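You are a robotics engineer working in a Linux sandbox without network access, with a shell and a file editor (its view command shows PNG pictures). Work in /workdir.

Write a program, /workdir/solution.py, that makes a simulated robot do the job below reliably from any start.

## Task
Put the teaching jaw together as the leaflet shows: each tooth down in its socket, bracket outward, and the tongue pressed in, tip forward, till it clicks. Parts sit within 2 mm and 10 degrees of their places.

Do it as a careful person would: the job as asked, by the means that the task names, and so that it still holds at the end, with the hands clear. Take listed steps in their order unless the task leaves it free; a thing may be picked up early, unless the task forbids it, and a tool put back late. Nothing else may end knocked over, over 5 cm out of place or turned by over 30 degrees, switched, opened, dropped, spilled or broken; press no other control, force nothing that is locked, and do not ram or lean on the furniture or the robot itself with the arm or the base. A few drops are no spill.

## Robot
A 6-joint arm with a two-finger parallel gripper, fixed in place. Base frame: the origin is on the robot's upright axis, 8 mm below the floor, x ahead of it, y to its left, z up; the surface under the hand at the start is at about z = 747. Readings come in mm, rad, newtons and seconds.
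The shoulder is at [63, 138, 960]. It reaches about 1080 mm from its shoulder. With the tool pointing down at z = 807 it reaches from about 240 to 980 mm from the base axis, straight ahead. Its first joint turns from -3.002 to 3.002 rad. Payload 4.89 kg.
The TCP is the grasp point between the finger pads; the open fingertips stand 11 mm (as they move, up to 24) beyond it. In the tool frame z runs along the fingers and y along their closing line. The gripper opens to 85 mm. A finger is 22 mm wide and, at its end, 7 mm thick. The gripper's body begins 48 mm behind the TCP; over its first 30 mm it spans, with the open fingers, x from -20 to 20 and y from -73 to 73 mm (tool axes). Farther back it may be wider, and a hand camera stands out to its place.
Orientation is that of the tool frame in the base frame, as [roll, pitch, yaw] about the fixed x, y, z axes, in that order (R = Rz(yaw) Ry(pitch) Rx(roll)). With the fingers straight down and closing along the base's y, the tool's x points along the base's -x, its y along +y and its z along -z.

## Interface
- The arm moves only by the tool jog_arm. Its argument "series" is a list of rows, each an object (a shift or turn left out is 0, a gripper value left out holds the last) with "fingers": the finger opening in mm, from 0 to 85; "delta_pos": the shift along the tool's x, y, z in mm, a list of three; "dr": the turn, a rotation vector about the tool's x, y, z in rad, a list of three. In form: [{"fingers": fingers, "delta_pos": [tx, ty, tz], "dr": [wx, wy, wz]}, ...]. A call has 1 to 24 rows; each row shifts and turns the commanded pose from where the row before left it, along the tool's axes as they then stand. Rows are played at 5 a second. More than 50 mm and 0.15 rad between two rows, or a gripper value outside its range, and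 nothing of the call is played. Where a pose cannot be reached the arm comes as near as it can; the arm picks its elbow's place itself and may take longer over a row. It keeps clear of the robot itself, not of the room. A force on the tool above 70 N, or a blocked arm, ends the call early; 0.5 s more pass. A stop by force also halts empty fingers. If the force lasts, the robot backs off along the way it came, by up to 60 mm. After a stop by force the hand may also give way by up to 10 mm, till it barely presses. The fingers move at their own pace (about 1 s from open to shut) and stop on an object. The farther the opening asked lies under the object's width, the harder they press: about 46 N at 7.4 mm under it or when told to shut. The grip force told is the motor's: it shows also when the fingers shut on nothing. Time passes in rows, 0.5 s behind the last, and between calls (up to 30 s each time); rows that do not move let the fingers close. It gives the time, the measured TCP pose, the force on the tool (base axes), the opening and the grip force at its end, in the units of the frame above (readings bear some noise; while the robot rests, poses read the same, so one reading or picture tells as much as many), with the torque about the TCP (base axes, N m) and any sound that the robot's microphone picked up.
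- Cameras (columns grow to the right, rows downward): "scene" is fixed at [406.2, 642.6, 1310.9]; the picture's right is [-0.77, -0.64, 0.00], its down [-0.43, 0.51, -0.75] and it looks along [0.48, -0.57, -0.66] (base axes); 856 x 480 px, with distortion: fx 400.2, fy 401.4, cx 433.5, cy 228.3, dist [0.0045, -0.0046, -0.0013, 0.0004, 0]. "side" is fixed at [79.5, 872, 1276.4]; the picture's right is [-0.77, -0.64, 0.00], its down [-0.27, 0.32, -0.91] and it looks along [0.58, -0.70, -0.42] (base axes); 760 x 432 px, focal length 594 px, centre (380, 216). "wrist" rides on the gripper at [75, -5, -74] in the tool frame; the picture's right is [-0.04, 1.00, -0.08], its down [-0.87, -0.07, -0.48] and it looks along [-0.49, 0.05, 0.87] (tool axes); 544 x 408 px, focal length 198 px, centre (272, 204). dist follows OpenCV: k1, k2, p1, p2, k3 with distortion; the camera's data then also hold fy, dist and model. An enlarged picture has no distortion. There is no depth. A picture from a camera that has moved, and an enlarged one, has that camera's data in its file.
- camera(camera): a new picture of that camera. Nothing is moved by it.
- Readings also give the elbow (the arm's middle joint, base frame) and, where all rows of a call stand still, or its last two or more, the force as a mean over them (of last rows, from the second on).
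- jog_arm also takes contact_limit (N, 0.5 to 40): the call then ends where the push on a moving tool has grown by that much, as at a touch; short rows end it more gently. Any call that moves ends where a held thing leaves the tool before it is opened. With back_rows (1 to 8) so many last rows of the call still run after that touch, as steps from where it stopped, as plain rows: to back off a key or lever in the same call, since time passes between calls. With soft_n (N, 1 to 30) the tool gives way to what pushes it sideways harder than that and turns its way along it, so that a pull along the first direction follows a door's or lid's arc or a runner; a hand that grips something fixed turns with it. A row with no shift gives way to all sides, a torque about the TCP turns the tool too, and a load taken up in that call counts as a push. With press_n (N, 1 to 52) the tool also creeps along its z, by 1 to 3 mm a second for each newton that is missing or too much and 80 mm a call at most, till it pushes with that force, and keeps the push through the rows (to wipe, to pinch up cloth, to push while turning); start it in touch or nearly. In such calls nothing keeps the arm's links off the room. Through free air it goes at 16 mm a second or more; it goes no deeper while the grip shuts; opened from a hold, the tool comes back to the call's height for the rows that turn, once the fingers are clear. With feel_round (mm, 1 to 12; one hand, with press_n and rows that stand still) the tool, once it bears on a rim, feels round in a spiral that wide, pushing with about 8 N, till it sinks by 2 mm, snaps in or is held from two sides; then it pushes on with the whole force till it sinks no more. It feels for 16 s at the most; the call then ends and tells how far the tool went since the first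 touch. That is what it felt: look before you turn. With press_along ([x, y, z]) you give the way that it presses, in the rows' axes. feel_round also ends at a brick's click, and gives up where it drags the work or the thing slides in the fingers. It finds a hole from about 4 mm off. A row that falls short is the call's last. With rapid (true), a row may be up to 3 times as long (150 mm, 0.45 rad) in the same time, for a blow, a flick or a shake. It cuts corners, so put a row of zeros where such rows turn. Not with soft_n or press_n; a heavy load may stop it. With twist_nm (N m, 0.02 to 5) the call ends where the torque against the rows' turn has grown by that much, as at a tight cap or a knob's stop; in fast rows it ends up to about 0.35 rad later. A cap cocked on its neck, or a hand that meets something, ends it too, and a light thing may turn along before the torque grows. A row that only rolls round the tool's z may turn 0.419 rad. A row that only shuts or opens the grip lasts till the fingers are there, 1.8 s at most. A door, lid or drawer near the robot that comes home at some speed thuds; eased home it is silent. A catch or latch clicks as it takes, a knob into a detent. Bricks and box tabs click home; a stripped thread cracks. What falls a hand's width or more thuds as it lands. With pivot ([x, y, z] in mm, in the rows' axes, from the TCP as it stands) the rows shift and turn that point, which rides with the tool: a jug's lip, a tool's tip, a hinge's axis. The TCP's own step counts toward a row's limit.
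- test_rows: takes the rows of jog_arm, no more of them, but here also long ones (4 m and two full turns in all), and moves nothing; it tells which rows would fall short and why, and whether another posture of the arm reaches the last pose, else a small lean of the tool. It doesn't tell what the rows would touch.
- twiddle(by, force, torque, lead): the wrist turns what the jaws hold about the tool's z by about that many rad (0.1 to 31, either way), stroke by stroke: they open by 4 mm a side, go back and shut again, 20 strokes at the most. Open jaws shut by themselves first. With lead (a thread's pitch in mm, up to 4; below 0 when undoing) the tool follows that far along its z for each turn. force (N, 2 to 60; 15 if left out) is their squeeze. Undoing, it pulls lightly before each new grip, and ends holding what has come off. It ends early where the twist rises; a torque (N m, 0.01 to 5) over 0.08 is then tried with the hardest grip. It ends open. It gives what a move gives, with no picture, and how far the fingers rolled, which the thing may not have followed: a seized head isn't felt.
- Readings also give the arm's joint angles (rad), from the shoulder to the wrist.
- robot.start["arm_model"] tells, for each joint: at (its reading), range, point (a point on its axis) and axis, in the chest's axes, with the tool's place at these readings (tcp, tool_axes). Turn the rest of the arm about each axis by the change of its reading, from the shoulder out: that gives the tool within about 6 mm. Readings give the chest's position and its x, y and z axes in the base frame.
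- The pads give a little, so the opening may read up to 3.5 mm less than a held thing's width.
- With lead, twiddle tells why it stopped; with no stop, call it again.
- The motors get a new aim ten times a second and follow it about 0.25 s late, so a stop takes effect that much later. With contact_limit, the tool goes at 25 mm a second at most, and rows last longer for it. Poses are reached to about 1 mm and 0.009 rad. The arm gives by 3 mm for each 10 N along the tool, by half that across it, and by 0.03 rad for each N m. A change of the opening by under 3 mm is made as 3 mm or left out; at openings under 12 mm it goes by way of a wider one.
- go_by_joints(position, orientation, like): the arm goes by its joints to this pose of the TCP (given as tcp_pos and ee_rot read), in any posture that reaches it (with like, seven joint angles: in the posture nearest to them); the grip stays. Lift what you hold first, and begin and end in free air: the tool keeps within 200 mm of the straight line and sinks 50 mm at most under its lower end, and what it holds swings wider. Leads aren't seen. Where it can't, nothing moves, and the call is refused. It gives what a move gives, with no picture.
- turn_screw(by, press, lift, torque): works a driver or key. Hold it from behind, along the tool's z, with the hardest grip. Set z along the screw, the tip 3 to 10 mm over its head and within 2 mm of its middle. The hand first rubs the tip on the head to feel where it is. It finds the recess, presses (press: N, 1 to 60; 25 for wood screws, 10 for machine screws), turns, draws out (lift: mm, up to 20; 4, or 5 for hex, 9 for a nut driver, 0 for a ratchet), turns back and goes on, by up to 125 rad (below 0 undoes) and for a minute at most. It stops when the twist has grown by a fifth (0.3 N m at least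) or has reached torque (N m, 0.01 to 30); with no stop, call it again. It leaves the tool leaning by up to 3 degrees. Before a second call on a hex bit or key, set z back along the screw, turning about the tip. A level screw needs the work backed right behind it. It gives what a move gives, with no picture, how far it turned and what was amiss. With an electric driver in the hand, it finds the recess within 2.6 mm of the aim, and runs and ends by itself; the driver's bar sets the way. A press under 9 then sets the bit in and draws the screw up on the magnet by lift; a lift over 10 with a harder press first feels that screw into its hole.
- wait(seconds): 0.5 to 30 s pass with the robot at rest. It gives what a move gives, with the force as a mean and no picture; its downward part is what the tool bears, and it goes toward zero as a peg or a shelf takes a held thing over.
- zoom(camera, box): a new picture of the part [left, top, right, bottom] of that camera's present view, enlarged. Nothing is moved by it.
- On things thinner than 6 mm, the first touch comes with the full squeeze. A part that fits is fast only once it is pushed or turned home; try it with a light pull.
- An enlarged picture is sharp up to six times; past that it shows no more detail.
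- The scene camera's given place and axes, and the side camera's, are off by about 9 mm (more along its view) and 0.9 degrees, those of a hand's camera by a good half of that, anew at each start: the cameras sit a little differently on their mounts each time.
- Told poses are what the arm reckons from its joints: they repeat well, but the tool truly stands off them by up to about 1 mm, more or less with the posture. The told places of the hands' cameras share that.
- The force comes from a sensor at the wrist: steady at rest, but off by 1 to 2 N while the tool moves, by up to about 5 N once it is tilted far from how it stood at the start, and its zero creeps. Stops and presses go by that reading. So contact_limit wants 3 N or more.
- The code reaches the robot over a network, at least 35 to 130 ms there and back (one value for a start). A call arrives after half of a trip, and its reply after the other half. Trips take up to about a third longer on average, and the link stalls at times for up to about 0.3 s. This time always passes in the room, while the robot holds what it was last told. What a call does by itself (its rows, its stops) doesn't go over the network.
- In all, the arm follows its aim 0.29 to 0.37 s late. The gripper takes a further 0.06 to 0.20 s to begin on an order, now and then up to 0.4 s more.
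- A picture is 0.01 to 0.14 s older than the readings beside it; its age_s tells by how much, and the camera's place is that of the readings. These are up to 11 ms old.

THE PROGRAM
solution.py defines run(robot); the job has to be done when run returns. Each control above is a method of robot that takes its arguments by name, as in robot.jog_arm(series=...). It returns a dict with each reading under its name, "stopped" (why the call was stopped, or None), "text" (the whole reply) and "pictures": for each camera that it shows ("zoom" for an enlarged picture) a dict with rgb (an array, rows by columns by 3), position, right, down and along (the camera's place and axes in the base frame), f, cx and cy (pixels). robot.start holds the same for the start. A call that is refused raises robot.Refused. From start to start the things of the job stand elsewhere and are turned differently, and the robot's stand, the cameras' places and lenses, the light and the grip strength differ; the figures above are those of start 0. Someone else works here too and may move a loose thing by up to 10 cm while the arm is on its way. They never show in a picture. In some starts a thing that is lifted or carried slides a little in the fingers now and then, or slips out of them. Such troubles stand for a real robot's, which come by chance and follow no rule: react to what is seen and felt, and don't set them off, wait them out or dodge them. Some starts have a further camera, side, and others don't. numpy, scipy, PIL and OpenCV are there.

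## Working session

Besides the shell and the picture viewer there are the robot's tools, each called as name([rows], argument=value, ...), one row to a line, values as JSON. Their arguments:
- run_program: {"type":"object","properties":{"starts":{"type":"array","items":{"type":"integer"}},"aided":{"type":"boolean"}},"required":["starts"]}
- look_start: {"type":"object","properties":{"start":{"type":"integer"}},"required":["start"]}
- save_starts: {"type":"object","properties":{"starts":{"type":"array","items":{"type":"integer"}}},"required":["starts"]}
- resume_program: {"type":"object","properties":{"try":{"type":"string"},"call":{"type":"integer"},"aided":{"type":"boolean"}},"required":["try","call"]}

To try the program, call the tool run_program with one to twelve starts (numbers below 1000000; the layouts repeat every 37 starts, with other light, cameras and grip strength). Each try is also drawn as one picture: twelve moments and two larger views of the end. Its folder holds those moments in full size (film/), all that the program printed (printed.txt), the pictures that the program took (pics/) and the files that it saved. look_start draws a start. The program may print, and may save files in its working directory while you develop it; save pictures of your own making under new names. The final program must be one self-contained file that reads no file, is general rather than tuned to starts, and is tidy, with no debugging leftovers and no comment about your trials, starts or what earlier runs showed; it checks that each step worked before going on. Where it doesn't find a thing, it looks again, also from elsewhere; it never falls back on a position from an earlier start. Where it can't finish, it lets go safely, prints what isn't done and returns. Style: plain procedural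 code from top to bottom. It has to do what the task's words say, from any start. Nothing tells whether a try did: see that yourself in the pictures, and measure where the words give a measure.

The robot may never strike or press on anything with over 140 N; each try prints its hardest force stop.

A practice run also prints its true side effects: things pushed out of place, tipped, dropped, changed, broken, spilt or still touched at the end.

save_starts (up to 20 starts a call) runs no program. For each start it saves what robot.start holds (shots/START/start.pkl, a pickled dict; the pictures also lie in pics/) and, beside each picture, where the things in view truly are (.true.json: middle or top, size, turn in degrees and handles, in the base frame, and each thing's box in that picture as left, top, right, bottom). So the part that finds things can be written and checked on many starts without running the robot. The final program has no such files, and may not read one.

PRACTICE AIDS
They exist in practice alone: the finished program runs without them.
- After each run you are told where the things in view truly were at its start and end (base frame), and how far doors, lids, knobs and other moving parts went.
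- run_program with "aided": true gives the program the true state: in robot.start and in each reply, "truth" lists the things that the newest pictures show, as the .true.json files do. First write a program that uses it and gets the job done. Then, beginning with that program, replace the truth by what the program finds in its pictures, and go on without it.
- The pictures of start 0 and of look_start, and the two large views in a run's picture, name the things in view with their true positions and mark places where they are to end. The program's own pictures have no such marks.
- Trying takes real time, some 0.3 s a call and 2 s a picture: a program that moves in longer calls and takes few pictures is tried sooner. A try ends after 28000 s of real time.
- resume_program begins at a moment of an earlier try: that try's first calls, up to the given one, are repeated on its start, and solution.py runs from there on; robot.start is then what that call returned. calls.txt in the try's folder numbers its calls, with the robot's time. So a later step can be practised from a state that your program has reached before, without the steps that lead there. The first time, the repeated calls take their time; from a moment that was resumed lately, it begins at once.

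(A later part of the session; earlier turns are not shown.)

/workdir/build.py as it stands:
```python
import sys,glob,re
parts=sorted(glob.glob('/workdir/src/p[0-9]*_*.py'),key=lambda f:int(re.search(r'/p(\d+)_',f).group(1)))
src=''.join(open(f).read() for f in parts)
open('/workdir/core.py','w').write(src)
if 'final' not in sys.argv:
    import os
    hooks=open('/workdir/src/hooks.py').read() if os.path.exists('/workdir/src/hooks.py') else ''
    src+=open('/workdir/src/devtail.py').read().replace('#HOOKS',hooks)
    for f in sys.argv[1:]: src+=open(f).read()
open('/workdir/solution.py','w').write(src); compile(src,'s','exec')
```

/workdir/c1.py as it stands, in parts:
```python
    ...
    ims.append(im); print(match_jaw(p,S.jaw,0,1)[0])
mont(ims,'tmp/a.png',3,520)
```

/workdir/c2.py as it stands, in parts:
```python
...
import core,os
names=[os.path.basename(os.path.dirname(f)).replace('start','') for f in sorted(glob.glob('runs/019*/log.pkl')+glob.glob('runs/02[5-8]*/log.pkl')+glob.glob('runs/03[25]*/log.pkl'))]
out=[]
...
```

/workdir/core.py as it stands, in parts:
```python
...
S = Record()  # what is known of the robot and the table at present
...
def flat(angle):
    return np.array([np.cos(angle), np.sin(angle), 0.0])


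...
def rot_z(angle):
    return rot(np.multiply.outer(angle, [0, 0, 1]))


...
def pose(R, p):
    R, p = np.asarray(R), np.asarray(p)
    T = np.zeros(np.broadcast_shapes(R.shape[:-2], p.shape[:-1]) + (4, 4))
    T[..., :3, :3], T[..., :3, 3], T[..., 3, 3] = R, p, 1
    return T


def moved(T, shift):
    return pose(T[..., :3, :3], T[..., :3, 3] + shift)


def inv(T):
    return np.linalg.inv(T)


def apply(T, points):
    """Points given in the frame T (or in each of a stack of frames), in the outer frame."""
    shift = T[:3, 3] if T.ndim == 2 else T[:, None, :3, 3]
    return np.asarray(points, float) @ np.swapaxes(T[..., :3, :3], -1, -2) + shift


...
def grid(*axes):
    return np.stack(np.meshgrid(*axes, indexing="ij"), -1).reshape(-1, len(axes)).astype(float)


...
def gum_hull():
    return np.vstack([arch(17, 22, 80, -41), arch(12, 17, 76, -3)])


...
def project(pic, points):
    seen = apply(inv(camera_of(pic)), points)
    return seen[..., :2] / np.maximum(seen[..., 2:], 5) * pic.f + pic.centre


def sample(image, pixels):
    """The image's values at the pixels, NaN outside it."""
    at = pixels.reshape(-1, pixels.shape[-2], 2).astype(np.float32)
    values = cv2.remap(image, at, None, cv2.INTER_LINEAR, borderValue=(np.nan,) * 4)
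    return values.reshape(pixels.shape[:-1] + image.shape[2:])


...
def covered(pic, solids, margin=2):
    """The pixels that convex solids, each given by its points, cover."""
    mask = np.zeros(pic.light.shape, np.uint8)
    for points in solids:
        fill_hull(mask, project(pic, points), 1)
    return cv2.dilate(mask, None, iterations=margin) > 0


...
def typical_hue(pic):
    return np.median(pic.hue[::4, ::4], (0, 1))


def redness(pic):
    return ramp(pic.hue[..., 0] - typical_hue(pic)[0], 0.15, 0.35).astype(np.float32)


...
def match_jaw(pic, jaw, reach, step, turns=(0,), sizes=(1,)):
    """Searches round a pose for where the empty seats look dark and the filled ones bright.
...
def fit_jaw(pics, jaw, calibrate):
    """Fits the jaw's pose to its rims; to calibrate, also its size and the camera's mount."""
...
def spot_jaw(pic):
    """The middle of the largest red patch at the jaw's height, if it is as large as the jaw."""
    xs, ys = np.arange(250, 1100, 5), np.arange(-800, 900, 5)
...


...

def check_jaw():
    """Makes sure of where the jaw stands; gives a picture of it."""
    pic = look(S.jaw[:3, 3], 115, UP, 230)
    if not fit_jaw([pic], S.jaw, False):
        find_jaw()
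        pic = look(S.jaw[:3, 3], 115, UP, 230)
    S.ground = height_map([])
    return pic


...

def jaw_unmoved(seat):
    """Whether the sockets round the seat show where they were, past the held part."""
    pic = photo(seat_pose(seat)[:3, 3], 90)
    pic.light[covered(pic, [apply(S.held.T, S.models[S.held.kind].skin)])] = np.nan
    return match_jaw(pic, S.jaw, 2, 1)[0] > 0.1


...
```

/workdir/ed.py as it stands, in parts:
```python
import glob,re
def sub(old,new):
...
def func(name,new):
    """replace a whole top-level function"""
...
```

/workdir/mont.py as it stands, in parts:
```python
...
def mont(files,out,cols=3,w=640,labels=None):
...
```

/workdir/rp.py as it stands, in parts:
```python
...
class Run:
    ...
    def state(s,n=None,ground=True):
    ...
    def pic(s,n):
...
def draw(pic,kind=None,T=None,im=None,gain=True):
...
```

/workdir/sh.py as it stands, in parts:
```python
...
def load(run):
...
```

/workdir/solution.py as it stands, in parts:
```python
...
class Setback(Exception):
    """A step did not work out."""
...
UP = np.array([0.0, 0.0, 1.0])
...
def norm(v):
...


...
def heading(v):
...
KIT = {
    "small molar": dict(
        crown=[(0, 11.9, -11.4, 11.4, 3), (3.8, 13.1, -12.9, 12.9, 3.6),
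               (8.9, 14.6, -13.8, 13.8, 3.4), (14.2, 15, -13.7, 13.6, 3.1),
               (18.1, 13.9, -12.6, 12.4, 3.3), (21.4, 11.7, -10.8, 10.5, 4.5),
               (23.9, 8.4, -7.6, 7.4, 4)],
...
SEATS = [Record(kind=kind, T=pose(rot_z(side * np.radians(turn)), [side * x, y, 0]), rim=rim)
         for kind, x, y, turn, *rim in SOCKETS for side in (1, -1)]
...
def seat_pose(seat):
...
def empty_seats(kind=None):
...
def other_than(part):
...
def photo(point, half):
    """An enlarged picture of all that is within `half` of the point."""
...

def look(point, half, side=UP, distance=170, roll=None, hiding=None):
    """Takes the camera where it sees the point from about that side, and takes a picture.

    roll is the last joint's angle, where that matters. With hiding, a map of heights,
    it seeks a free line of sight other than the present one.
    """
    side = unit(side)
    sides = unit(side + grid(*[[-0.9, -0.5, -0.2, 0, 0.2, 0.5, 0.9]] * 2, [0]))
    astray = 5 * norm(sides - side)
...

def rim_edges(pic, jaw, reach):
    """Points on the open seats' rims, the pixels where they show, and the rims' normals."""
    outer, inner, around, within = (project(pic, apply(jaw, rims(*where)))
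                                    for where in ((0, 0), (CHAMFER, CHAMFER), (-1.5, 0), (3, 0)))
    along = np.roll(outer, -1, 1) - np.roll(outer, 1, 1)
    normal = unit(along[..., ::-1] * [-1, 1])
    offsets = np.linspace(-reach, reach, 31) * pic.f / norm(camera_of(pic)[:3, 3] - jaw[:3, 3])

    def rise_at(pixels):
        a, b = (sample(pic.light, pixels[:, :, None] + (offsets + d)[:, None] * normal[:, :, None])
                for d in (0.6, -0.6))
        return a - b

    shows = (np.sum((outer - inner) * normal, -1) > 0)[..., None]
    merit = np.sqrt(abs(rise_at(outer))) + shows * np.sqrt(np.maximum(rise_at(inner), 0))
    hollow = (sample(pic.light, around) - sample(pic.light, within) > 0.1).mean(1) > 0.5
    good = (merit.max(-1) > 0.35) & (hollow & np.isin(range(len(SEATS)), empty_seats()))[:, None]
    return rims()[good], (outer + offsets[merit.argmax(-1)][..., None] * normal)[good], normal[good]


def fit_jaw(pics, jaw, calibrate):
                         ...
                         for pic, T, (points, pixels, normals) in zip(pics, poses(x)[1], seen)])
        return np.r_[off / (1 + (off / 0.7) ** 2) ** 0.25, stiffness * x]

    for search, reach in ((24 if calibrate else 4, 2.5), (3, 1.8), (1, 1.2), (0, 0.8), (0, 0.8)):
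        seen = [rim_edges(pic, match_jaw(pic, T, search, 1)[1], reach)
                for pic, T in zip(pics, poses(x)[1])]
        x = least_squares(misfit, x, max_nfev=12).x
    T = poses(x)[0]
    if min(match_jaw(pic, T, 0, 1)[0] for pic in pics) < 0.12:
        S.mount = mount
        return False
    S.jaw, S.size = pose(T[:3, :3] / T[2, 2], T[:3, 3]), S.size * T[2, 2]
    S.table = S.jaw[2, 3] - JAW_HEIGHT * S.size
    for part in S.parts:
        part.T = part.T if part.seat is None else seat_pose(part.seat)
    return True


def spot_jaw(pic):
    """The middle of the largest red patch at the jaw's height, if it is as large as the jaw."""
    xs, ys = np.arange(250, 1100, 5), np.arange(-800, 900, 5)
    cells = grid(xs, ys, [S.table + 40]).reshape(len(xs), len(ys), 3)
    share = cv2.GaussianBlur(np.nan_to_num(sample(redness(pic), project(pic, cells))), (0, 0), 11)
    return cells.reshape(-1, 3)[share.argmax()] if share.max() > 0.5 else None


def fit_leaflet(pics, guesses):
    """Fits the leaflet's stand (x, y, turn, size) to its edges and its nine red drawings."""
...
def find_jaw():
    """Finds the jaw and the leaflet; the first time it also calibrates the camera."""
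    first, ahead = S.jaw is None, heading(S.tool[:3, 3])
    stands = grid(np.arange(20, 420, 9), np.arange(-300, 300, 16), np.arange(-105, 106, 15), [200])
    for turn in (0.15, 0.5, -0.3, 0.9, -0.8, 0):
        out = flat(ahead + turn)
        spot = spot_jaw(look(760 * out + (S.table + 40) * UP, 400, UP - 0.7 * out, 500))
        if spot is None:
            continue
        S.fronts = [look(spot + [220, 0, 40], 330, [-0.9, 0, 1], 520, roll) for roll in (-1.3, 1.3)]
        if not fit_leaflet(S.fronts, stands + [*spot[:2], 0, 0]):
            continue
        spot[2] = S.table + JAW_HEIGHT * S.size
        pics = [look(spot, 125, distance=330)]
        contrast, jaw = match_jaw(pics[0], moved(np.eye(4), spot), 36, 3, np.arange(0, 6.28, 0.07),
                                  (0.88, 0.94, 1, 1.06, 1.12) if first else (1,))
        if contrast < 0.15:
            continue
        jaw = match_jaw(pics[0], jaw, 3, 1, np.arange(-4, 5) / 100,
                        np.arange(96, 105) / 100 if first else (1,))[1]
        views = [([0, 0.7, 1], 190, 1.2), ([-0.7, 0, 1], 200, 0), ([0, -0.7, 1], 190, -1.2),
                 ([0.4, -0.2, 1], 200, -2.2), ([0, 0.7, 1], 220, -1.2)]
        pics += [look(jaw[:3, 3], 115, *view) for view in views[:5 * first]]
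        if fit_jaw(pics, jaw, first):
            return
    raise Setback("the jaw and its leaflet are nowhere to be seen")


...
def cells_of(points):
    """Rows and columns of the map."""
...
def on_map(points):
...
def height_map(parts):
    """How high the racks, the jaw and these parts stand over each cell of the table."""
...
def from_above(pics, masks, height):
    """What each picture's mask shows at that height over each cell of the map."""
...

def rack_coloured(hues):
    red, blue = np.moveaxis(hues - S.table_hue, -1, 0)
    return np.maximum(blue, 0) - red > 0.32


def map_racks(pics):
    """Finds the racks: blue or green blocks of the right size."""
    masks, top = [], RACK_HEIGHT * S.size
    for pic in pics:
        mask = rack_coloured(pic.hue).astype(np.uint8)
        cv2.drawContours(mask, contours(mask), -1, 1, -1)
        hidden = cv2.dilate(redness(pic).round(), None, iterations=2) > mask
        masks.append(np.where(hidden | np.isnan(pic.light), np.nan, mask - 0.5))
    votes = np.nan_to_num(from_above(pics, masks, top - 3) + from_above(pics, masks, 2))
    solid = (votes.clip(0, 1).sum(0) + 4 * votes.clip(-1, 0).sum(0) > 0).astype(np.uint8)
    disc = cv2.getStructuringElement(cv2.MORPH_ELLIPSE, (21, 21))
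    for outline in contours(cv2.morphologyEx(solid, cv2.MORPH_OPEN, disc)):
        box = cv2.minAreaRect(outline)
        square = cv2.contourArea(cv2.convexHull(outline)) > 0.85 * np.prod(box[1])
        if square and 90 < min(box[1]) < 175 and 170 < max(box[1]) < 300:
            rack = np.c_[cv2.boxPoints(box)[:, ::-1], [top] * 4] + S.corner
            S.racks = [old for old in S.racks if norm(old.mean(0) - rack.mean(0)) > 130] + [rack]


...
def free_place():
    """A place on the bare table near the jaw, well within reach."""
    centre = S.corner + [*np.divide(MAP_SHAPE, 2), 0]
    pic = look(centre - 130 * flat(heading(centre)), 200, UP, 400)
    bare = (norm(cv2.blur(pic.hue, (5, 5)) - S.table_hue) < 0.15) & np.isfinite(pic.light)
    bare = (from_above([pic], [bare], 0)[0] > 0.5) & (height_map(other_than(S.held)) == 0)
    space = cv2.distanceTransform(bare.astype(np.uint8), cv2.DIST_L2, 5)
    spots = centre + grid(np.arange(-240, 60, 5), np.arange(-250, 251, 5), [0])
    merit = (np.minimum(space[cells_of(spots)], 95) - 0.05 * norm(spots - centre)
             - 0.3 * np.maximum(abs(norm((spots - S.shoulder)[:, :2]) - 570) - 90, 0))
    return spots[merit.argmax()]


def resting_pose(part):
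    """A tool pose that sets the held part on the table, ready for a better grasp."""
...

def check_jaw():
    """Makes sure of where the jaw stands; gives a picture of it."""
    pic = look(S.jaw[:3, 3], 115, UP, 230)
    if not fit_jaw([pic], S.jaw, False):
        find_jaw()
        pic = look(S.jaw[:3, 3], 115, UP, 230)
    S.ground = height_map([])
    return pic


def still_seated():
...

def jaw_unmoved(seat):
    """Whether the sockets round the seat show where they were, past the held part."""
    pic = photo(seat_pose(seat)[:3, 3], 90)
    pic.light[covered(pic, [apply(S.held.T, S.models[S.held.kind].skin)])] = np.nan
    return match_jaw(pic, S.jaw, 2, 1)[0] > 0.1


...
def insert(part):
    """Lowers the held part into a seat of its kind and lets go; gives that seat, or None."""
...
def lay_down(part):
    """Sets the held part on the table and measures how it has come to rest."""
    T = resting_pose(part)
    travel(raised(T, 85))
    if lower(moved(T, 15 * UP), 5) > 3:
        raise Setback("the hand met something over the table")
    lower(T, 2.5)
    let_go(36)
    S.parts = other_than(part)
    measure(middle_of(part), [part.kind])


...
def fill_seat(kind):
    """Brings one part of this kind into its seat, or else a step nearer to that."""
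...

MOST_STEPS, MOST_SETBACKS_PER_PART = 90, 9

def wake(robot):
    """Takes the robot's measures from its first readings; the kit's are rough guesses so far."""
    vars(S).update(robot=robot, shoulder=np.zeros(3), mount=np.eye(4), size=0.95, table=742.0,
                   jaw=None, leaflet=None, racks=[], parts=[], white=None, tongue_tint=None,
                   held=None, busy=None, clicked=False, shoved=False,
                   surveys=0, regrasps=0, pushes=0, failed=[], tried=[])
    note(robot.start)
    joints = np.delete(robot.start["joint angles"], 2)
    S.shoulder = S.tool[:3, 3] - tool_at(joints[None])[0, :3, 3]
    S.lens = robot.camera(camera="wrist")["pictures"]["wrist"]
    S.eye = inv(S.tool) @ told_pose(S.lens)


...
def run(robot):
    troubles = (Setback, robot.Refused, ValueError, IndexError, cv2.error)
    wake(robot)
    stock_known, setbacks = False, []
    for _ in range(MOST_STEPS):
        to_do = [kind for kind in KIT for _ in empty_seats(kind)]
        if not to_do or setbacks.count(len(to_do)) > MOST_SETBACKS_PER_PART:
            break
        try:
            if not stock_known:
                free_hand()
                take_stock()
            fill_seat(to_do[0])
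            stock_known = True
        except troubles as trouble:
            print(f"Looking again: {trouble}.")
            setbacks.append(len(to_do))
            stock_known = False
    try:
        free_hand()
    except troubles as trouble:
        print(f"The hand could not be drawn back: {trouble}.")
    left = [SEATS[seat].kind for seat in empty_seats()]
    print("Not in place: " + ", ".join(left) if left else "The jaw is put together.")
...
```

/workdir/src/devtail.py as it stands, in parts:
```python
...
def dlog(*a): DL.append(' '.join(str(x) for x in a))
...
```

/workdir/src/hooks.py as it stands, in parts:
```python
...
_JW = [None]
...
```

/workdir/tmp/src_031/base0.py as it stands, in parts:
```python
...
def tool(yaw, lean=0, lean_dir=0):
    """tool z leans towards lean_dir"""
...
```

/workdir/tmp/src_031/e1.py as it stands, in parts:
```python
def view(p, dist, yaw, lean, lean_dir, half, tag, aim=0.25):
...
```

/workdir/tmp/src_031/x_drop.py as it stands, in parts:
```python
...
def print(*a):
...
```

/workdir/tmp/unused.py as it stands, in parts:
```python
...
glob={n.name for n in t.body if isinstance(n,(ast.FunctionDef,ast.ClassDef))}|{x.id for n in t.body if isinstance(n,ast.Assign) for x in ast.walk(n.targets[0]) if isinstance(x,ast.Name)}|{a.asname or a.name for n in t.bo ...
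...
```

```bash
cd /workdir && cat >> c2.py <<'EOF'
for o in out:
    if o[8]>10.5 or o[1]>20: print(o[0],np.array(o[1:]))
EOF
python3 c2.py 2>&1 | grep -v Warn | tail -n +13; cat > c3.py <<'EOF'
from rp import *
ims=[];labs=[]
for nm in ('28_7','35_185','35_190','35_191','35_193','35_194'):
    r=Run(nm); who=[L['who'][-3] for L in r.log[:60]]; k=who.index('survey'); r.state(0,False)
    n=0; first=True
    while n<=k-9:
        p=r.pic(n); s=spot_jaw(p)
        xs, ys = np.arange(250, 1100, 5), np.arange(-800, 900, 5)
        cells = grid(xs, ys, [S.table + 40]).reshape(len(xs), len(ys), 3)
        share = cv2.GaussianBlur(np.nan_to_num(sample(redness(p), project(p, cells))), (0, 0), 11)
        print(nm,n,s,r.truth[0]['centre'],'%.2f'%share.max(),typical_hue(p))
        if first: ims+= [draw(p),cv2.cvtColor((redness(p)*255).astype(np.uint8),cv2.COLOR_GRAY2BGR)]; labs+=[nm,n]
        first=False
        if s is None: n+=1
        else:
            n+=3
            if n<=k-9 and abs(r.pic(n).told[2,2])>0.95: n+=1
mont(ims,'tmp/a.png',4,380,labs)
EOF
python3 c3.py
```

```text
035_185 18
035_190 11
035_191 10
035_193 14
spot1 spot2 c0 min mean worstseat tongue mount deg 52
bad [33.   12.    0.21  0.15  0.18 -0.15  0.1   9.57  0.46]
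0 [3.   2.   0.33 0.35 0.36 0.34 0.36 1.86 0.06]
5 [3.   3.   0.34 0.35 0.36 0.35 0.37 2.25 0.2 ]
50 [9.   6.   0.36 0.36 0.36 0.38 0.39 6.65 0.46]
95 [28.5   9.    0.37  0.36  0.37  0.4   0.4  11.    0.76]
100 [36.   11.    0.37  0.37  0.37  0.4   0.4  26.94  0.87]
019_15 [24.    6.    0.35  0.35  0.36  0.36  0.39  5.07  0.63]
019_16 [33.    7.    0.36  0.36  0.37  0.39  0.36  4.31  0.42]
019_28 [21.    7.    0.36  0.36  0.37  0.38  0.39  9.38  0.23]
019_33 [24.    9.    0.36  0.36  0.37  0.39  0.39  6.42  0.29]
025_9 [36.    4.    0.37  0.35  0.36  0.39  0.37 26.94  0.51]
026_14 [21.    4.    0.35  0.36  0.36  0.35  0.39  3.74  0.53]
026_22 [ 3.    8.    0.36  0.35  0.36  0.35  0.4  13.45  0.19]
027_30 [ 6.    6.    0.36  0.36  0.36  0.38  0.4  11.09  0.47]
027_34 [ 9.    6.    0.34  0.35  0.36  0.35  0.4  10.91  0.68]
027_35 [ 9.    6.    0.37  0.36  0.37  0.37  0.4  10.61  0.24]
028_30 [ 6.    6.    0.36  0.36  0.36  0.38  0.4  10.8   0.46]
035_186 [21.    4.    0.36  0.36  0.37  0.38  0.39 10.21  0.23]
035_189 [21.    8.    0.35  0.36  0.37  0.38  0.39  2.84  0.57]
035_194 [33.   12.    0.21  0.15  0.18 -0.15  0.1   9.57  0.46]
035_221 [36.   11.    0.33  0.36  0.37  0.4   0.37  3.55  0.58]
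28_7 0 [1095. -490.  782.] [708.0, 342.0, 767.0] 0.93 [-0.09 -0.  ]
28_7 3 [705. 345. 782.] [708.0, 342.0, 767.0] 0.75 [-0.13  0.05]
35_185 0 [ 945. -800.  782.] [699.0, 219.0, 773.0] 0.92 [-0.01  0.03]
35_185 3 [1095. -710.  782.] [699.0, 219.0, 773.0] 0.91 [-0.12  0.07]
35_185 6 [ 250. -800.  782.] [699.0, 219.0, 773.0] 0.90 [0. 0.]
35_185 9 [695. 220. 782.] [699.0, 219.0, 773.0] 0.79 [-0.13  0.08]
35_190 0 None [694.0, 304.0, 764.0] 0.34 [-0.06  0.05]
35_190 1 None [694.0, 304.0, 764.0] 0.00 [-0.06  0.03]
35_190 2 [695. 305. 782.] [694.0, 304.0, 764.0] 0.77 [-0.19  0.06]
35_191 0 None [582.0, 335.0, 773.0] 0.24 [0.05 0.01]
35_191 1 [585. 325. 782.] [582.0, 335.0, 773.0] 0.77 [0.02 0.04]
35_193 0 [755. 330. 782.] [750.0, 279.0, 775.0] 0.61 [-0.09  0.04]
35_193 4 None [750.0, 279.0, 775.0] 0.00 [-0.08  0.04]
35_193 5 [765. 290. 782.] [750.0, 279.0, 775.0] 0.81 [-0.13  0.11]
35_194 0 [675. 180. 782.] [676.0, 222.0, 758.0] 0.50 [-0.07  0.05]
```

View /workdir/tmp/a.png

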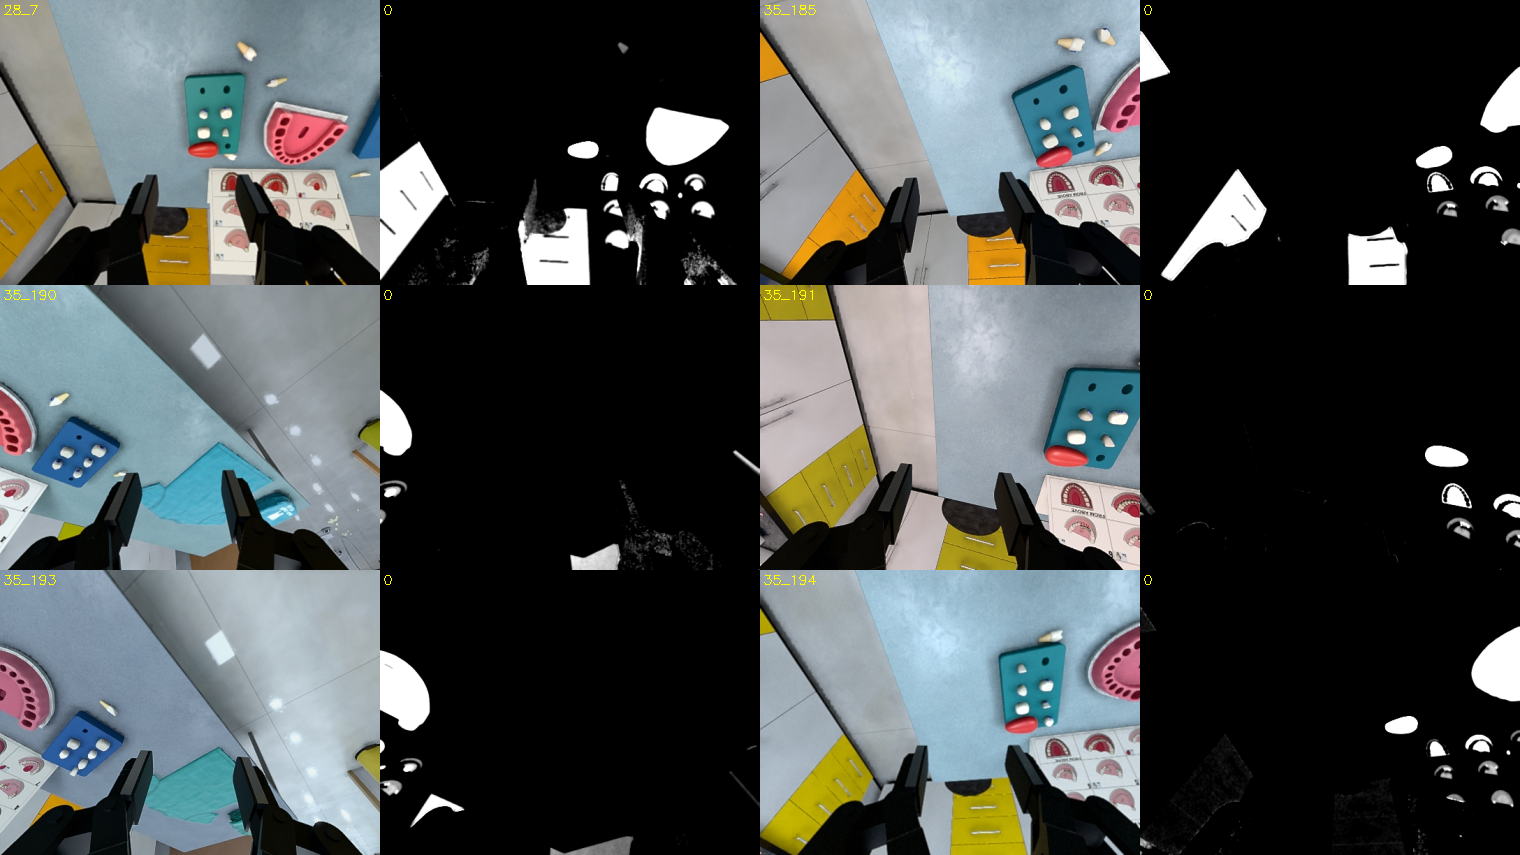

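```bash
cd /workdir && tail -2 runs/025_start9/dlog.txt; grep -h "^fit_jaw" runs/02[5-7]*/dlog.txt runs/035_start{18,190,191,193,2}*/dlog.txt | awk '{gsub(/[\[\]]/," "); if ($4=="FAILED" || $5*$5+$6*$6>4) print}' | head; grep -c "^fit_jaw.*FAILED" runs/035_start221/dlog.txt; cat > c4.py <<'EOF'
from rp import *
import core,os
names=[os.path.basename(os.path.dirname(f)).replace('start','') for f in sorted(glob.glob('runs/02[5-7]*/log.pkl')+glob.glob('runs/035*/log.pkl')) if '194' not in f]
out=[]; rng=np.random.default_rng(0); hues=[]
for nm in names:
    r=Run(nm)
    if nm=='025_9': r.state(None,False); print(S.mount[:3,3])
    k=[L['who'][-3] for L in r.log[:60]].index('survey'); r.state(k,False)
    for n in (k-9,k-6):
        p=r.pic(n); h=(p.hue-typical_hue(p))[covered(p,[gum_hull()],0)&(redness(p)>0.5)&np.isfinite(p.light)]; hues.append(np.r_[np.percentile(h,5,0),np.percentile(h,50,0)])
    for n,L in enumerate(r.log[:-2]):
        if L['who'][-3]=='check_jaw' and rng.random()<0.5:
            p=r.pic(n); r.state(n,False); S.jaw=r.log[n+1]['S']['jaw']
            seated=sum(q.seat is not None for q in S.parts)
            c=match_jaw(p,S.jaw,0,1)[0]
            w=max(match_jaw(p,S.jaw@pose(rot_z(a),[x,y,0]),10,2.5)[1:] and match_jaw(p,match_jaw(p,S.jaw@pose(rot_z(a),[x,y,0]),10,2.5)[1],2,1)[0] for a,x,y in [(0,20,0),(0,-20,0),(0,0,20),(0,0,-20),(.2,0,0),(-.2,0,0),(.3,0,0),(-.3,0,0)])
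            out.append((seated,c,w))
A=np.array(out)
for lo,hi in ((0,3),(4,6),(7,9),(10,12),(13,15)):
    B=A[(A[:,0]>=lo)&(A[:,0]<=hi)]; print(lo,hi,len(B),'right',np.percentile(B[:,1],[0,2,10,50]),'wrong',np.percentile(B[:,2],[50,90,100]))
print(np.min(hues,0),np.median(hues,0))
for nm in ('28_7','35_185'):
    r=Run(nm); r.state(0,False); p=r.pic(0); h=(p.hue-typical_hue(p)); m=(redness(p)>0.9)&np.isfinite(p.light); m[:,p.light.shape[1]//3:]=0; print(np.percentile(h[m],[5,50,95],0).tolist())
EOF
python3 c4.py 2>&1 | grep -v Warn | tail -12
```

```text
cpu 70 pics 166 calls 494
jaw err [-0.   0.9 -0.1] size 1.5 table 0.4 lack [0, 0, 0, 0, 0, 0]
fit_jaw c277 #130 FAILED 0.0s
fit_jaw c285 #134 moved  -90.  -2.   0.  -2.0deg 0.1s
fit_jaw c560 #191 moved  -2.6  2.8  0.   1.8deg 0.1s
fit_jaw c565 #192 moved  -0.9  1.9  0.   1.5deg 0.1s
0
[-5.56  6.59 25.52]
0 3 57 right [0.35 0.35 0.35 0.36] wrong [0.15 0.16 0.18]
4 6 50 right [0.34 0.36 0.36 0.37] wrong [0.17 0.21 0.21]
7 9 47 right [0.35 0.36 0.36 0.37] wrong [0.22 0.24 0.25]
10 12 52 right [0.3  0.36 0.36 0.37] wrong [0.28 0.29 0.3 ]
13 15 36 right [0.34 0.34 0.36 0.37] wrong [0.32 0.34 0.34]
[ 0.37 -0.19  0.56 -0.09] [0.54 0.02 0.75 0.08]
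[[0.36826887130737307, -2.7216639041900637], [0.39684033393859863, -2.6336779594421387], [0.406880521774292, -1.3292025089263926]]
[[0.3519125461578369, -1.9968875408172608], [0.4169299602508545, -1.8620753288269043], [0.4260606288909912, -1.0428356647491457]]
```

```bash
cd /workdir && cat > c5.py <<'EOF'
from rp import *
import core,os
names=[os.path.basename(os.path.dirname(f)).replace('start','') for f in sorted(glob.glob('runs/02[7-9]*/log.pkl')+glob.glob('runs/035*/log.pkl')) if '194' not in f]
out=[]; rng=np.random.default_rng(0)
def two(p,J): return [match_jaw(p,J,2,1)[0],match_jaw(p,J,45,3)[0]]
for nm in names:
    r=Run(nm)
    for n,L in enumerate(r.log[:-2]):
        a=L['who'][-3]=='check_jaw'; b=L['who'][-2]=='jaw_unmoved'
        if (a or b) and rng.random()<0.6:
            p=r.pic(n); r.state(n,False)
            if b: p.light[covered(p, [apply(S.held.T, S.models[S.held.kind].skin)])] = np.nan
            seated=sum(q.seat is not None for q in S.parts); d=rng.choice([6,10,15,25,40,60,90])
            out.append((b,seated,*two(p,S.jaw),d,*two(p,S.jaw@pose(rot_z(rng.normal()*0.03),d*flat(rng.random()*6.3)))))
np.save('tmp/c5.npy',np.array(out))
EOF
python3 c5.py 2>&1 | grep -v Warn | tail -3; python3 - <<'EOF'
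import numpy as np
np.set_printoptions(precision=3,suppress=True,linewidth=170)
A=np.load('/workdir/tmp/c5.npy')
for b in (0,1):
    B=A[A[:,0]==b]; print(b,len(B),'here',np.percentile(B[:,2],[0,1,5,50]),'rival-here',np.percentile(B[:,3]-B[:,2],[50,95,99,100]))
    for th,m in ((0.12,9),(0.2,0.015),(0.25,0.015),(0.25,0.03)):
        ok=lambda h,e:h>np.maximum(th,e-m)
        print('  ',th,m,'false alarm %.3f'%(1-ok(B[:,2],B[:,3]).mean()),'missed',np.array([ok(B[:,5],B[:,6])[B[:,4]==d].mean() for d in (6,10,15,25,40,60,90)]))
EOF
```

```text
    return pic.told @ S.mount
                      ^^^^^^^
AttributeError: 'types.SimpleNamespace' object has no attribute 'mount'Traceback (most recent call last):
  File "<stdin>", line 3, in <module>
    fid = stack.enter_context(open(os.fspath(file), "rb"))
                              ~~~~^^^^^^^^^^^^^^^^^^^^^^^
FileNotFoundError: [Errno 2] No such file or directory: '/workdir/tmp/c5.npy'
```

```bash
cd /workdir && sed -i 's/p=r.pic(n); r.state(n,False)/r.state(n,False); p=r.pic(n)/' c5.py && python3 c5.py 2>&1 | grep -v Warn | tail -3; cat > c6.py <<'EOF'
import numpy as np
np.set_printoptions(precision=3,suppress=True,linewidth=170)
A=np.load('/workdir/tmp/c5.npy')
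for b in (0,1):
    B=A[A[:,0]==b]; print(b,len(B),'here',np.percentile(B[:,2],[0,1,5,50]),'rival-here',np.percentile(B[:,3]-B[:,2],[50,95,99,100]))
    for th,m in ((0.12,9),(0.2,0.015),(0.25,0.015),(0.25,0.03)):
        ok=lambda h,e:h>np.maximum(th,e-m)
        print('  ',th,m,'false alarm %.3f'%(1-ok(B[:,2],B[:,3]).mean()),'missed',np.array([ok(B[:,5],B[:,6])[B[:,4]==d].mean() for d in (6,10,15,25,40,60,90)]))
EOF
python3 c6.py
```

```text
0 286 here [0.248 0.317 0.355 0.368] rival-here [0.    0.004 0.008 0.094]
   0.12 9 false alarm 0.000 missed [0.979 0.6   0.351 0.14  0.024 0.    0.026]
   0.2 0.015 false alarm 0.003 missed [0. 0. 0. 0. 0. 0. 0.]
   0.25 0.015 false alarm 0.003 missed [0. 0. 0. 0. 0. 0. 0.]
   0.25 0.03 false alarm 0.003 missed [0.104 0.    0.    0.    0.    0.    0.   ]
1 197 here [0.024 0.137 0.226 0.322] rival-here [0.    0.027 0.049 0.063]
   0.12 9 false alarm 0.005 missed [0.92  0.412 0.143 0.233 0.059 0.043 0.   ]
   0.2 0.015 false alarm 0.086 missed [0.04 0.   0.   0.   0.   0.   0.  ]
   0.25 0.015 false alarm 0.107 missed [0.04 0.   0.   0.   0.   0.   0.  ]
   0.25 0.03 false alarm 0.076 missed [0.16 0.   0.   0.   0.   0.   0.  ]
```

```bash
cd /workdir && cat > tmp/e4.py <<'EOF'
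import sys; sys.path.insert(0,'/workdir')
from ed import *
sub('''def rim_edges(''','''def jaw_shows(pic, jaw, least=0.2):
    """Whether the jaw shows with that contrast at this pose, and nowhere near it with more."""
    here, elsewhere = (match_jaw(pic, jaw, reach, step)[0] for reach, step in ((2, 1), (45, 3)))
    return here > max(least, elsewhere - 0.025)


def rim_edges(''')
sub('''    if min(match_jaw(pic, T, 0, 1)[0] for pic in pics) < 0.12:
''','''    if not all(jaw_shows(pic, T, 0.3 if calibrate else 0.2) for pic in pics):
''')
func('spot_jaw','''
def spot_jaw(pic):
    """The middle of the largest pink patch at the jaw's height, if it is as large as the jaw."""
    xs, ys = np.arange(250, 1100, 5), np.arange(-800, 900, 5)
    cells = grid(xs, ys, [S.table + 40]).reshape(len(xs), len(ys), 3)
    pink = redness(pic) * ((pic.hue - typical_hue(pic)) @ [1, 1.5] > 0)
    share = cv2.GaussianBlur(np.nan_to_num(sample(pink, project(pic, cells))), (0, 0), 11)
    return cells.reshape(-1, 3)[share.argmax()] if share.max() > 0.4 else None
''')
sub('''    first, ahead = S.jaw is None, heading(S.tool[:3, 3])
''','''    first = S.jaw is None
''')
sub('''    for turn in (0.15, 0.5, -0.3, 0.9, -0.8, 0):
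        out = flat(ahead + turn)
        spot = spot_jaw(look(760 * out + (S.table + 40) * UP, 400, UP - 0.7 * out, 500))
        if spot is None:
''','''    for out in map(flat, (0.4, 0.1, 0.7, -0.3, 1.1, -0.8)):
        spot = spot_jaw(look(760 * out + (S.table + 40) * UP, 400, UP - 0.7 * out, 500))
        if spot is not None:
            spot = spot_jaw(look(spot, 230, distance=480))
        if spot is None:
''')
sub("        if contrast < 0.15:\n","        if contrast < 0.22:\n")
func('jaw_unmoved','''
def jaw_unmoved(seat):
    """Whether the sockets round the seat show where they were."""
    return jaw_shows(past_load(photo(seat_pose(seat)[:3, 3], 90)), S.jaw, 0.17)
''')
func('check_jaw','''
def check_jaw():
    """Makes sure of where the jaw stands; gives a picture of it."""
    pic = past_load(look(S.jaw[:3, 3], 115, UP, 230))
    if not fit_jaw([pic], S.jaw, False):
        find_jaw()
        pic = look(S.jaw[:3, 3], 115, UP, 230)
    S.ground = height_map([])
    return pic
''')
sub('''def look(point, half,''','''def past_load(pic):
    """The picture, blanked where a held part hides the view."""
    if S.held:
        pic.light[covered(pic, [apply(S.held.T, S.models[S.held.kind].skin)])] = np.nan
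    return pic


def look(point, half,''')
sub("        pics = [look(spot, 125, distance=330)]\n","        pics = [past_load(look(spot, 125, distance=330))]\n")
sub("MOST_STEPS, MOST_SETBACKS_PER_PART = 90, 9","MOST_STEPS_PER_PART = 22")
sub('''    stock_known, setbacks = False, []
    for _ in range(MOST_STEPS):
        to_do = [kind for kind in KIT for _ in empty_seats(kind)]
        if not to_do or setbacks.count(len(to_do)) > MOST_SETBACKS_PER_PART:
            break
        try:
''','''    stock_known, steps = False, [0] * (len(SEATS) + 1)
    while empty_seats() and max(steps) < MOST_STEPS_PER_PART:
        steps[len(empty_seats())] += 1
        try:
''')
sub("            fill_seat(to_do[0])\n","            fill_seat(next(kind for kind in KIT if empty_seats(kind)))\n")
sub("            setbacks.append(len(to_do))\n","")
EOF
python3 tmp/e4.py && python3 build.py final && awk 'length>100' solution.py; python3 tmp/unused.py; python3 build.py; grep -l "fit_jaw c277 #130 FAILED" runs/*/dlog.txt; cat > c7.py <<'EOF'
from rp import *
import os
names=[os.path.basename(os.path.dirname(f)).replace('start','') for f in sorted(glob.glob('runs/02[5-8]*/log.pkl')+glob.glob('runs/035*/log.pkl')) if '194' not in f]
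def share(pic):
    xs, ys = np.arange(250, 1100, 5), np.arange(-800, 900, 5)
    cells = grid(xs, ys, [S.table + 40]).reshape(len(xs), len(ys), 3)
    pink = redness(pic) * ((pic.hue - typical_hue(pic)) @ [1, 1.5] > 0)
    s = cv2.GaussianBlur(np.nan_to_num(sample(pink, project(pic, cells))), (0, 0), 11)
    d=norm((cells-S.jaw[:3,3])[...,:2])
    return s[d<80].max(), s[d>200].max(), d.ravel()[s.argmax()]
A=[];B=[]
for nm in names:
    r=Run(nm); k=[L['who'][-3] for L in r.log[:60]].index('survey'); r.state(k,False)
    A.append([*share(r.pic(k-9)),max(share(r.pic(n))[1] for n in range(k+6))])
    for n,L in enumerate(r.log):
        seated=sum(q.seat is not None for q in L['S']['parts'])
        if L['who'][-3]=='survey' and r.log[n-2]['who'][-3]=='survey' and r.log[n-3]['who'][-3]!='survey' and seated>=10:
            r.state(n,False); B.append([seated,*share(r.pic(n))])
print(np.percentile(A,[0,50,90,100],0)); B=np.array(B); print(np.percentile(B,[0,50,100],0), np.percentile(B[B[:,0]==14],[0,50,100],0))
EOF
python3 c7.py
```

```text
unused run
runs/027_start30/dlog.txt
[[ 0.52  0.22  0.84  0.25]
 [ 0.76  0.28  6.26  0.31]
 [ 0.79  0.33 10.25  0.38]
 [ 0.8   0.41 41.71  0.44]]
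[[10.    0.26  0.13  0.56]
 [14.    0.57  0.22 11.67]
 [14.    0.66  0.54 39.04]] [[14.    0.26  0.13  0.56]
 [14.    0.54  0.22 16.16]
 [14.    0.66  0.54 39.04]]
```

```bash
cd /workdir && cat > src/x_jaw.py <<'EOF'

_ins = insert; _rng = np.random.default_rng(5); _done = set()
def insert(part):
    n = len(empty_seats())
    if n in (12, 7, 4, 2, 1) and n not in _done:
        _done.add(n); d = _rng.choice([8, 20, 45, 80]) * flat(_rng.random() * 6.3); old = S.jaw
        S.jaw = moved(S.jaw, d) @ pose(rot_z(_rng.normal() * 0.1), 0 * UP); _JW[0] = S.jaw
        for p in S.parts:
            if p.seat is not None: p.T = seat_pose(p.seat)
        dlog('XJ belief shifted', n, d)
        try: return _ins(part)
        finally: dlog('XJ back to', (inv(old) @ S.jaw)[:3, 3], '%.1f' % np.degrees(heading((inv(old) @ S.jaw)[:, 0])))
    return _ins(part)
EOF
python3 build.py src/x_jaw.py
```

```text
(no output)
```

run_program(starts=[194,185], aided=true)

```text
start 194: the program ran to its end; ended at 1326 s after 664 calls; force stops 0; side effects: none; picture: runs/036_start194/film.png
truly, at the start (base frame, mm): teaching jaw middle [676.0, 222.0, 758.0], turned -4.0 degrees; incisor middle [653.0, 388.0, 768.0], turned 93.0 degrees; incisor middle [716.0, 578.0, 738.0], turned 180.0 degrees; incisor middle [625.0, -53.0, 768.0], turned 91.0 degrees; incisor middle [743.0, 11.0, 768.0], turned -87.0 degrees; canine tooth middle [768.0, 455.0, 771.0], turned 102.0 degrees; canine tooth middle [685.0, -52.0, 772.0], turned 63.0 degrees; premolar middle [709.0, 452.0, 767.0], turned 118.0 degrees; premolar middle [576.0, 25.0, 740.0], turned 69.0 degrees; premolar middle [771.0, 394.0, 766.0], turned 93.0 degrees; premolar middle [802.0, 24.0, 768.0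], turned -101.0 degrees; large molar middle [494.0, 336.0, 757.0], turned -62.0 degrees; large molar middle [744.0, -50.0, 766.0], turned 91.0 degrees; small molar middle [683.0, 10.0, 766.0], turned -99.0 degrees; small molar middle [712.0, 391.0, 765.0], turned 100.0 degrees; model tongue middle [806.0, -53.0, 774.0], turned 1.0 degrees
truly, at the end (base frame, mm): teaching jaw middle [676.0, 222.0, 758.0], turned -4.0 degrees; incisor middle [645.0, 163.0, 784.0], turned -36.0 degrees; incisor middle [681.0, 154.0, 784.0], turned 10.0 degrees; incisor middle [662.0, 155.0, 784.0], turned -14.0 degrees; incisor middle [699.0, 160.0, 784.0], turned 27.0 degrees; canine tooth middle [716.0, 173.0, 787.0], turned 44.0 degrees; canine tooth middle [630.0, 179.0, 787.0], turned -52.0 degrees; premolar middle [742.0, 212.0, 783.0], turned 65.0 degrees; premolar middle [731.0, 191.0, 783.0], turned 56.0 degrees; premolar middle [609.0, 221.0, 783.0], turned -74.0 degrees; premolar middle [617.0, 199.0, 783.0], turned -68.0 degrees; large molar middle [752.0, 241.0, 782.0], turned 75.0 degrees; large molar middle [603.0, 251.0, 782.0], turned -82.0 degrees; small molar middle [759.0, 274.0, 781.0], turned 83.0 degrees; small molar middle [600.0, 285.0, 781.0], turned -91.0 degrees; model tongue middle [678.0, 251.0, 774.0], turned -5.0 degrees
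Looking again: the jaw and its leaflet are nowhere to be seen.
The jaw is put together.

start 185: the program ran to its end; ended at 2740 s after 1563 calls; force stops 0; side effects: tj tongue on the floor; picture: runs/036_start185/film.png
truly, at the start (base frame, mm): teaching jaw middle [699.0, 219.0, 773.0], turned -95.0 degrees; incisor middle [590.0, 390.0, 753.0], turned -133.0 degrees; incisor middle [724.0, 573.0, 753.0], turned 113.0 degrees; incisor middle [553.0, 95.0, 753.0], turned -109.0 degrees; incisor middle [750.0, 30.0, 784.0], turned 94.0 degrees; canine tooth middle [779.0, 472.0, 788.0], turned 117.0 degrees; canine tooth middle [705.0, -45.0, 787.0], turned 112.0 degrees; premolar middle [719.0, 474.0, 782.0], turned 88.0 degrees; premolar middle [545.0, 23.0, 756.0], turned 38.0 degrees; premolar middle [777.0, 410.0, 782.0], turned -86.0 degrees; premolar middle [863.0, 132.0, 756.0], turned 125.0 degrees; large molar middle [659.0, 476.0, 782.0], turned 88.0 degrees; large molar middle [764.0, -31.0, 783.0], turned 112.0 degrees; small molar middle [691.0, 16.0, 781.0], turned 103.0 degrees; small molar middle [717.0, 412.0, 781.0], turned -88.0 degrees; model tongue middle [826.0, -21.0, 790.0], turned 13.0 degrees
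truly, at the end (base frame, mm): teaching jaw middle [699.0, 219.0, 773.0], turned -95.0 degrees; incisor middle [631.0, 235.0, 800.0], turned -108.0 degrees; incisor middle [636.0, 197.0, 800.0], turned -63.0 degrees; incisor middle [630.0, 216.0, 800.0], turned -86.0 degrees; incisor middle [640.0, 252.0, 800.0], turned -127.0 degrees; canine tooth middle [656.0, 267.0, 803.0], turned -143.0 degrees; canine tooth middle [648.0, 180.0, 803.0], turned -46.0 degrees; premolar middle [699.0, 287.0, 799.0], turned -163.0 degrees; premolar middle [666.0, 164.0, 799.0], turned -34.0 degrees; premolar middle [687.0, 152.0, 799.0], turned -26.0 degrees; premolar middle [676.0, 279.0, 799.0], turned -155.0 degrees; large molar middle [729.0, 293.0, 798.0], turned -173.0 degrees; large molar middle [716.0, 141.0, 798.0], turned -16.0 degrees; small molar middle [764.0, 294.0, 798.0], turned 179.0 degrees; small molar middle [750.0, 134.0, 798.0], turned -8.0 degrees; model tongue middle [1538.0, -542.0, 27.0], turned 134.0 degrees
Looking again: stopped in row 8: the held thing left the tool; the commanded pose is now the measured one.
Looking again: no loose tongue was found.
Looking again: no loose tongue was found.
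Looking again: no loose tongue was found.
Looking again: no loose tongue was found.
Looking again: no loose tongue was found.
Looking again: no loose tongue was found.
Looking again: no loose tongue was found.
Looking again: no loose tongue was found.
Looking again: no loose tongue was found.
Looking again: no loose tongue was found.
Looking again: no loose tongue was found.
Looking again: no loose tongue was found.
Looking again: no loose tongue was found.
Looking again: no loose tongue was found.
Looking again: no loose tongue was found.
Looking again: no loose tongue was found.
Looking again: no loose tongue was found.
Looking again: no loose tongue was found.
Looking again: no loose tongue was found.
Looking again: no loose tongue was found.
Looking again: no loose tongue was found.
Not in place: tongue
```

```bash
cd /workdir; for d in runs/036_*; do echo $d; grep "XJ\|FINAL\|jaw err\|FAILED\| NO \|  ! " $d/dlog.txt | cut -c1-100; done
```

```text
runs/036_start185
XJ belief shifted 12 [ 16.6 -41.8   0. ]
jaw_unmoved c200 #82 NO 0.0s
fit_jaw c203 #84 FAILED 0.1s
XJ back to [ 0.   0.2 -0. ] 0.0
XJ belief shifted 7 [-18.2  77.9   0. ]
jaw_unmoved c319 #120 NO 0.0s
fit_jaw c322 #122 FAILED 0.1s
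XJ back to [ 0.2  0.1 -0. ] -0.1
XJ belief shifted 4 [-16.9  10.8   0. ]
jaw_unmoved c401 #146 NO 0.0s
fit_jaw c404 #148 FAILED 0.1s
XJ back to [ 0.   0.1 -0. ] 0.0
XJ belief shifted 2 [19.1  6.   0. ]
jaw_unmoved c480 #171 NO 0.0s
fit_jaw c483 #173 FAILED 0.1s
XJ back to [-0.1 -0.  -0. ] -0.4
XJ belief shifted 1 [0.7 8.  0. ]
jaw_unmoved c517 #185 NO 0.0s
fit_jaw c520 #187 FAILED 0.1s
  ! insert c515 #184 stopped in row 8: the held thing left the tool; the commanded pose is now the m
XJ back to [-8. -0.  0.] -5.5
fit_jaw c585 #212 FAILED 0.1s
FINAL worst mm, yaw, tilt [1346.1  131.   173. ]
jaw err [ 0.1 -0.5  1.5] size 0.2 table 1.7 lack [0, 0, 0, 0, 0, 1]
runs/036_start194
XJ belief shifted 12 [ 16.6 -41.8   0. ]
jaw_unmoved c201 #82 NO 0.0s
fit_jaw c204 #84 FAILED 0.1s
XJ back to [ 0.1 -0.2 -0. ] 0.1
XJ belief shifted 7 [-18.2  77.9   0. ]
jaw_unmoved c332 #123 NO 0.0s
fit_jaw c335 #125 FAILED 0.1s
XJ back to [-0.1 -0.1 -0. ] -0.1
XJ belief shifted 4 [-16.9  10.8   0. ]
jaw_unmoved c413 #149 NO 0.0s
fit_jaw c416 #151 FAILED 0.1s
XJ back to [-0.2 -0.3 -0. ] -0.2
XJ belief shifted 2 [19.1  6.   0. ]
jaw_unmoved c471 #169 NO 0.0s
fit_jaw c474 #171 FAILED 0.1s
XJ back to [-0.2 -0.5 -0. ] -0.3
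XJ belief shifted 1 [0.7 8.  0. ]
fit_jaw c516 #186 FAILED 0.1s
  ! insert c505 #182 the jaw and its leaflet are nowhere to be seen
XJ back to [0.1 8.  0. ] -5.5
fit_jaw c594 #215 FAILED 0.1s
FINAL worst mm, yaw, tilt [1.4 4.  0. ]
jaw err [-0.8  0.  -0.3] size 0.6 table 0.3 lack [0, 0, 0, 0, 0, 0]
```

```bash
cd /workdir && cat > tmp/e5.py <<'EOF'
import sys; sys.path.insert(0,'/workdir')
from ed import *
sub("        pics = [past_load(look(spot, 125, distance=330))]\n","        pics = [look(spot, 125, distance=330)]\n")
func('check_jaw','''
def check_jaw():
    """Makes sure of where the jaw stands; gives a picture of it."""
    pic = past_load(look(S.jaw[:3, 3], 115, UP, 180 if S.held else 230))
    if not fit_jaw([pic], S.jaw, False):
        if S.held:
            raise Setback("the jaw is no longer where it was")
        find_jaw()
        pic = look(S.jaw[:3, 3], 115, UP, 230)
    S.ground = height_map([])
    return pic
''')
sub('''def rack_coloured(hues):''','''def map_bare_table(pics):
    """Notes where the table is bare, as far as these pictures show it."""
    masks = [(norm(cv2.blur(pic.hue, (5, 5)) - S.table_hue) < 0.15) - 0.55 + 0 * pic.light
             for pic in pics]
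    votes = np.nansum(from_above(pics, masks, 0), 0)
    S.bare = np.where(votes == 0, S.bare, votes > 0)


def rack_coloured(hues):''')
sub("    map_racks(pics)\n","    map_bare_table(pics)\n    map_racks(pics)\n")
sub('''    pic = look(centre - 130 * flat(heading(centre)), 200, UP, 400)
    bare = (norm(cv2.blur(pic.hue, (5, 5)) - S.table_hue) < 0.15) & np.isfinite(pic.light)
    bare = (from_above([pic], [bare], 0)[0] > 0.5) & (height_map(other_than(S.held)) == 0)
''','''    bare = S.bare & (height_map(other_than(S.held)) == 0)
''')
sub('''    T = resting_pose(part)
''','''    map_bare_table([past_load(look(free_place(), 130, UP, 200))])
    T = resting_pose(part)
''')
sub("held=None, busy=None, clicked=False, shoved=False,","bare=False, held=None, busy=None, clicked=False, shoved=False,")
sub("MOST_STEPS_PER_PART = 22","MOST_STEPS_PER_PART = 20")
sub("        pic.light[covered(pic, [apply(S.held.T, S.models[S.held.kind].skin)])] = np.nan","        pic.light[covered(pic, [apply(S.held.T, S.models[S.held.kind].skin)], 12)] = np.nan")
EOF
python3 tmp/e5.py && python3 build.py final && awk 'length>100' solution.py; python3 tmp/unused.py; python3 build.py; cat > c8.py <<'EOF'
from rp import *
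import os
names=[os.path.basename(os.path.dirname(f)).replace('start','') for f in sorted(glob.glob('runs/02[5-7]*/log.pkl')+glob.glob('runs/035*/log.pkl')) if '194' not in f]
ims=[];labs=[];out=[]
for nm in names:
    r=Run(nm); who=[L['who'][-3] for L in r.log]; k=who.index('survey'); r.state(who.index('pick')); S.bare=False; S.held=None
    map_bare_table([r.pic(n) for n in range(k,k+6)]); s=free_place()
    bare=S.bare&(height_map(S.parts)==0); sp=cv2.distanceTransform(bare.astype(np.uint8), cv2.DIST_L2, 5)[cells_of(s)]
    im=np.dstack([bare*200]*3).astype(np.uint8); im[height_map(S.parts)>0]=(0,0,160); cv2.circle(im,tuple(on_map(s[None])[0].astype(int).tolist()),int(sp),(255,0,0),6)
    out.append((sp,nm,im,norm((s-S.shoulder)[:2])))
out.sort(key=lambda o:o[0]); print([(int(o[0]),int(o[3])) for o in out])
sel=out[:5]+out[-3:]
mont([o[2] for o in sel],'tmp/a.png',4,360,[o[1] for o in sel])
EOF
python3 c8.py
```

```text
unused run
[(82, 603), (83, 599), (87, 564), (94, 492), (94, 477), (94, 559), (95, 581), (95, 539), (95, 601), (95, 595), (95, 561), (95, 531), (95, 469), (95, 519), (95, 499), (95, 561), (95, 625), (95, 565), (95, 593), (95, 498), (95, 520), (95, 574), (95, 491), (95, 590), (95, 556), (95, 517), (95, 591), (95, 576), (95, 494), (95, 510), (96, 578), (96, 555), (96, 605), (96, 501), (98, 601)]
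```

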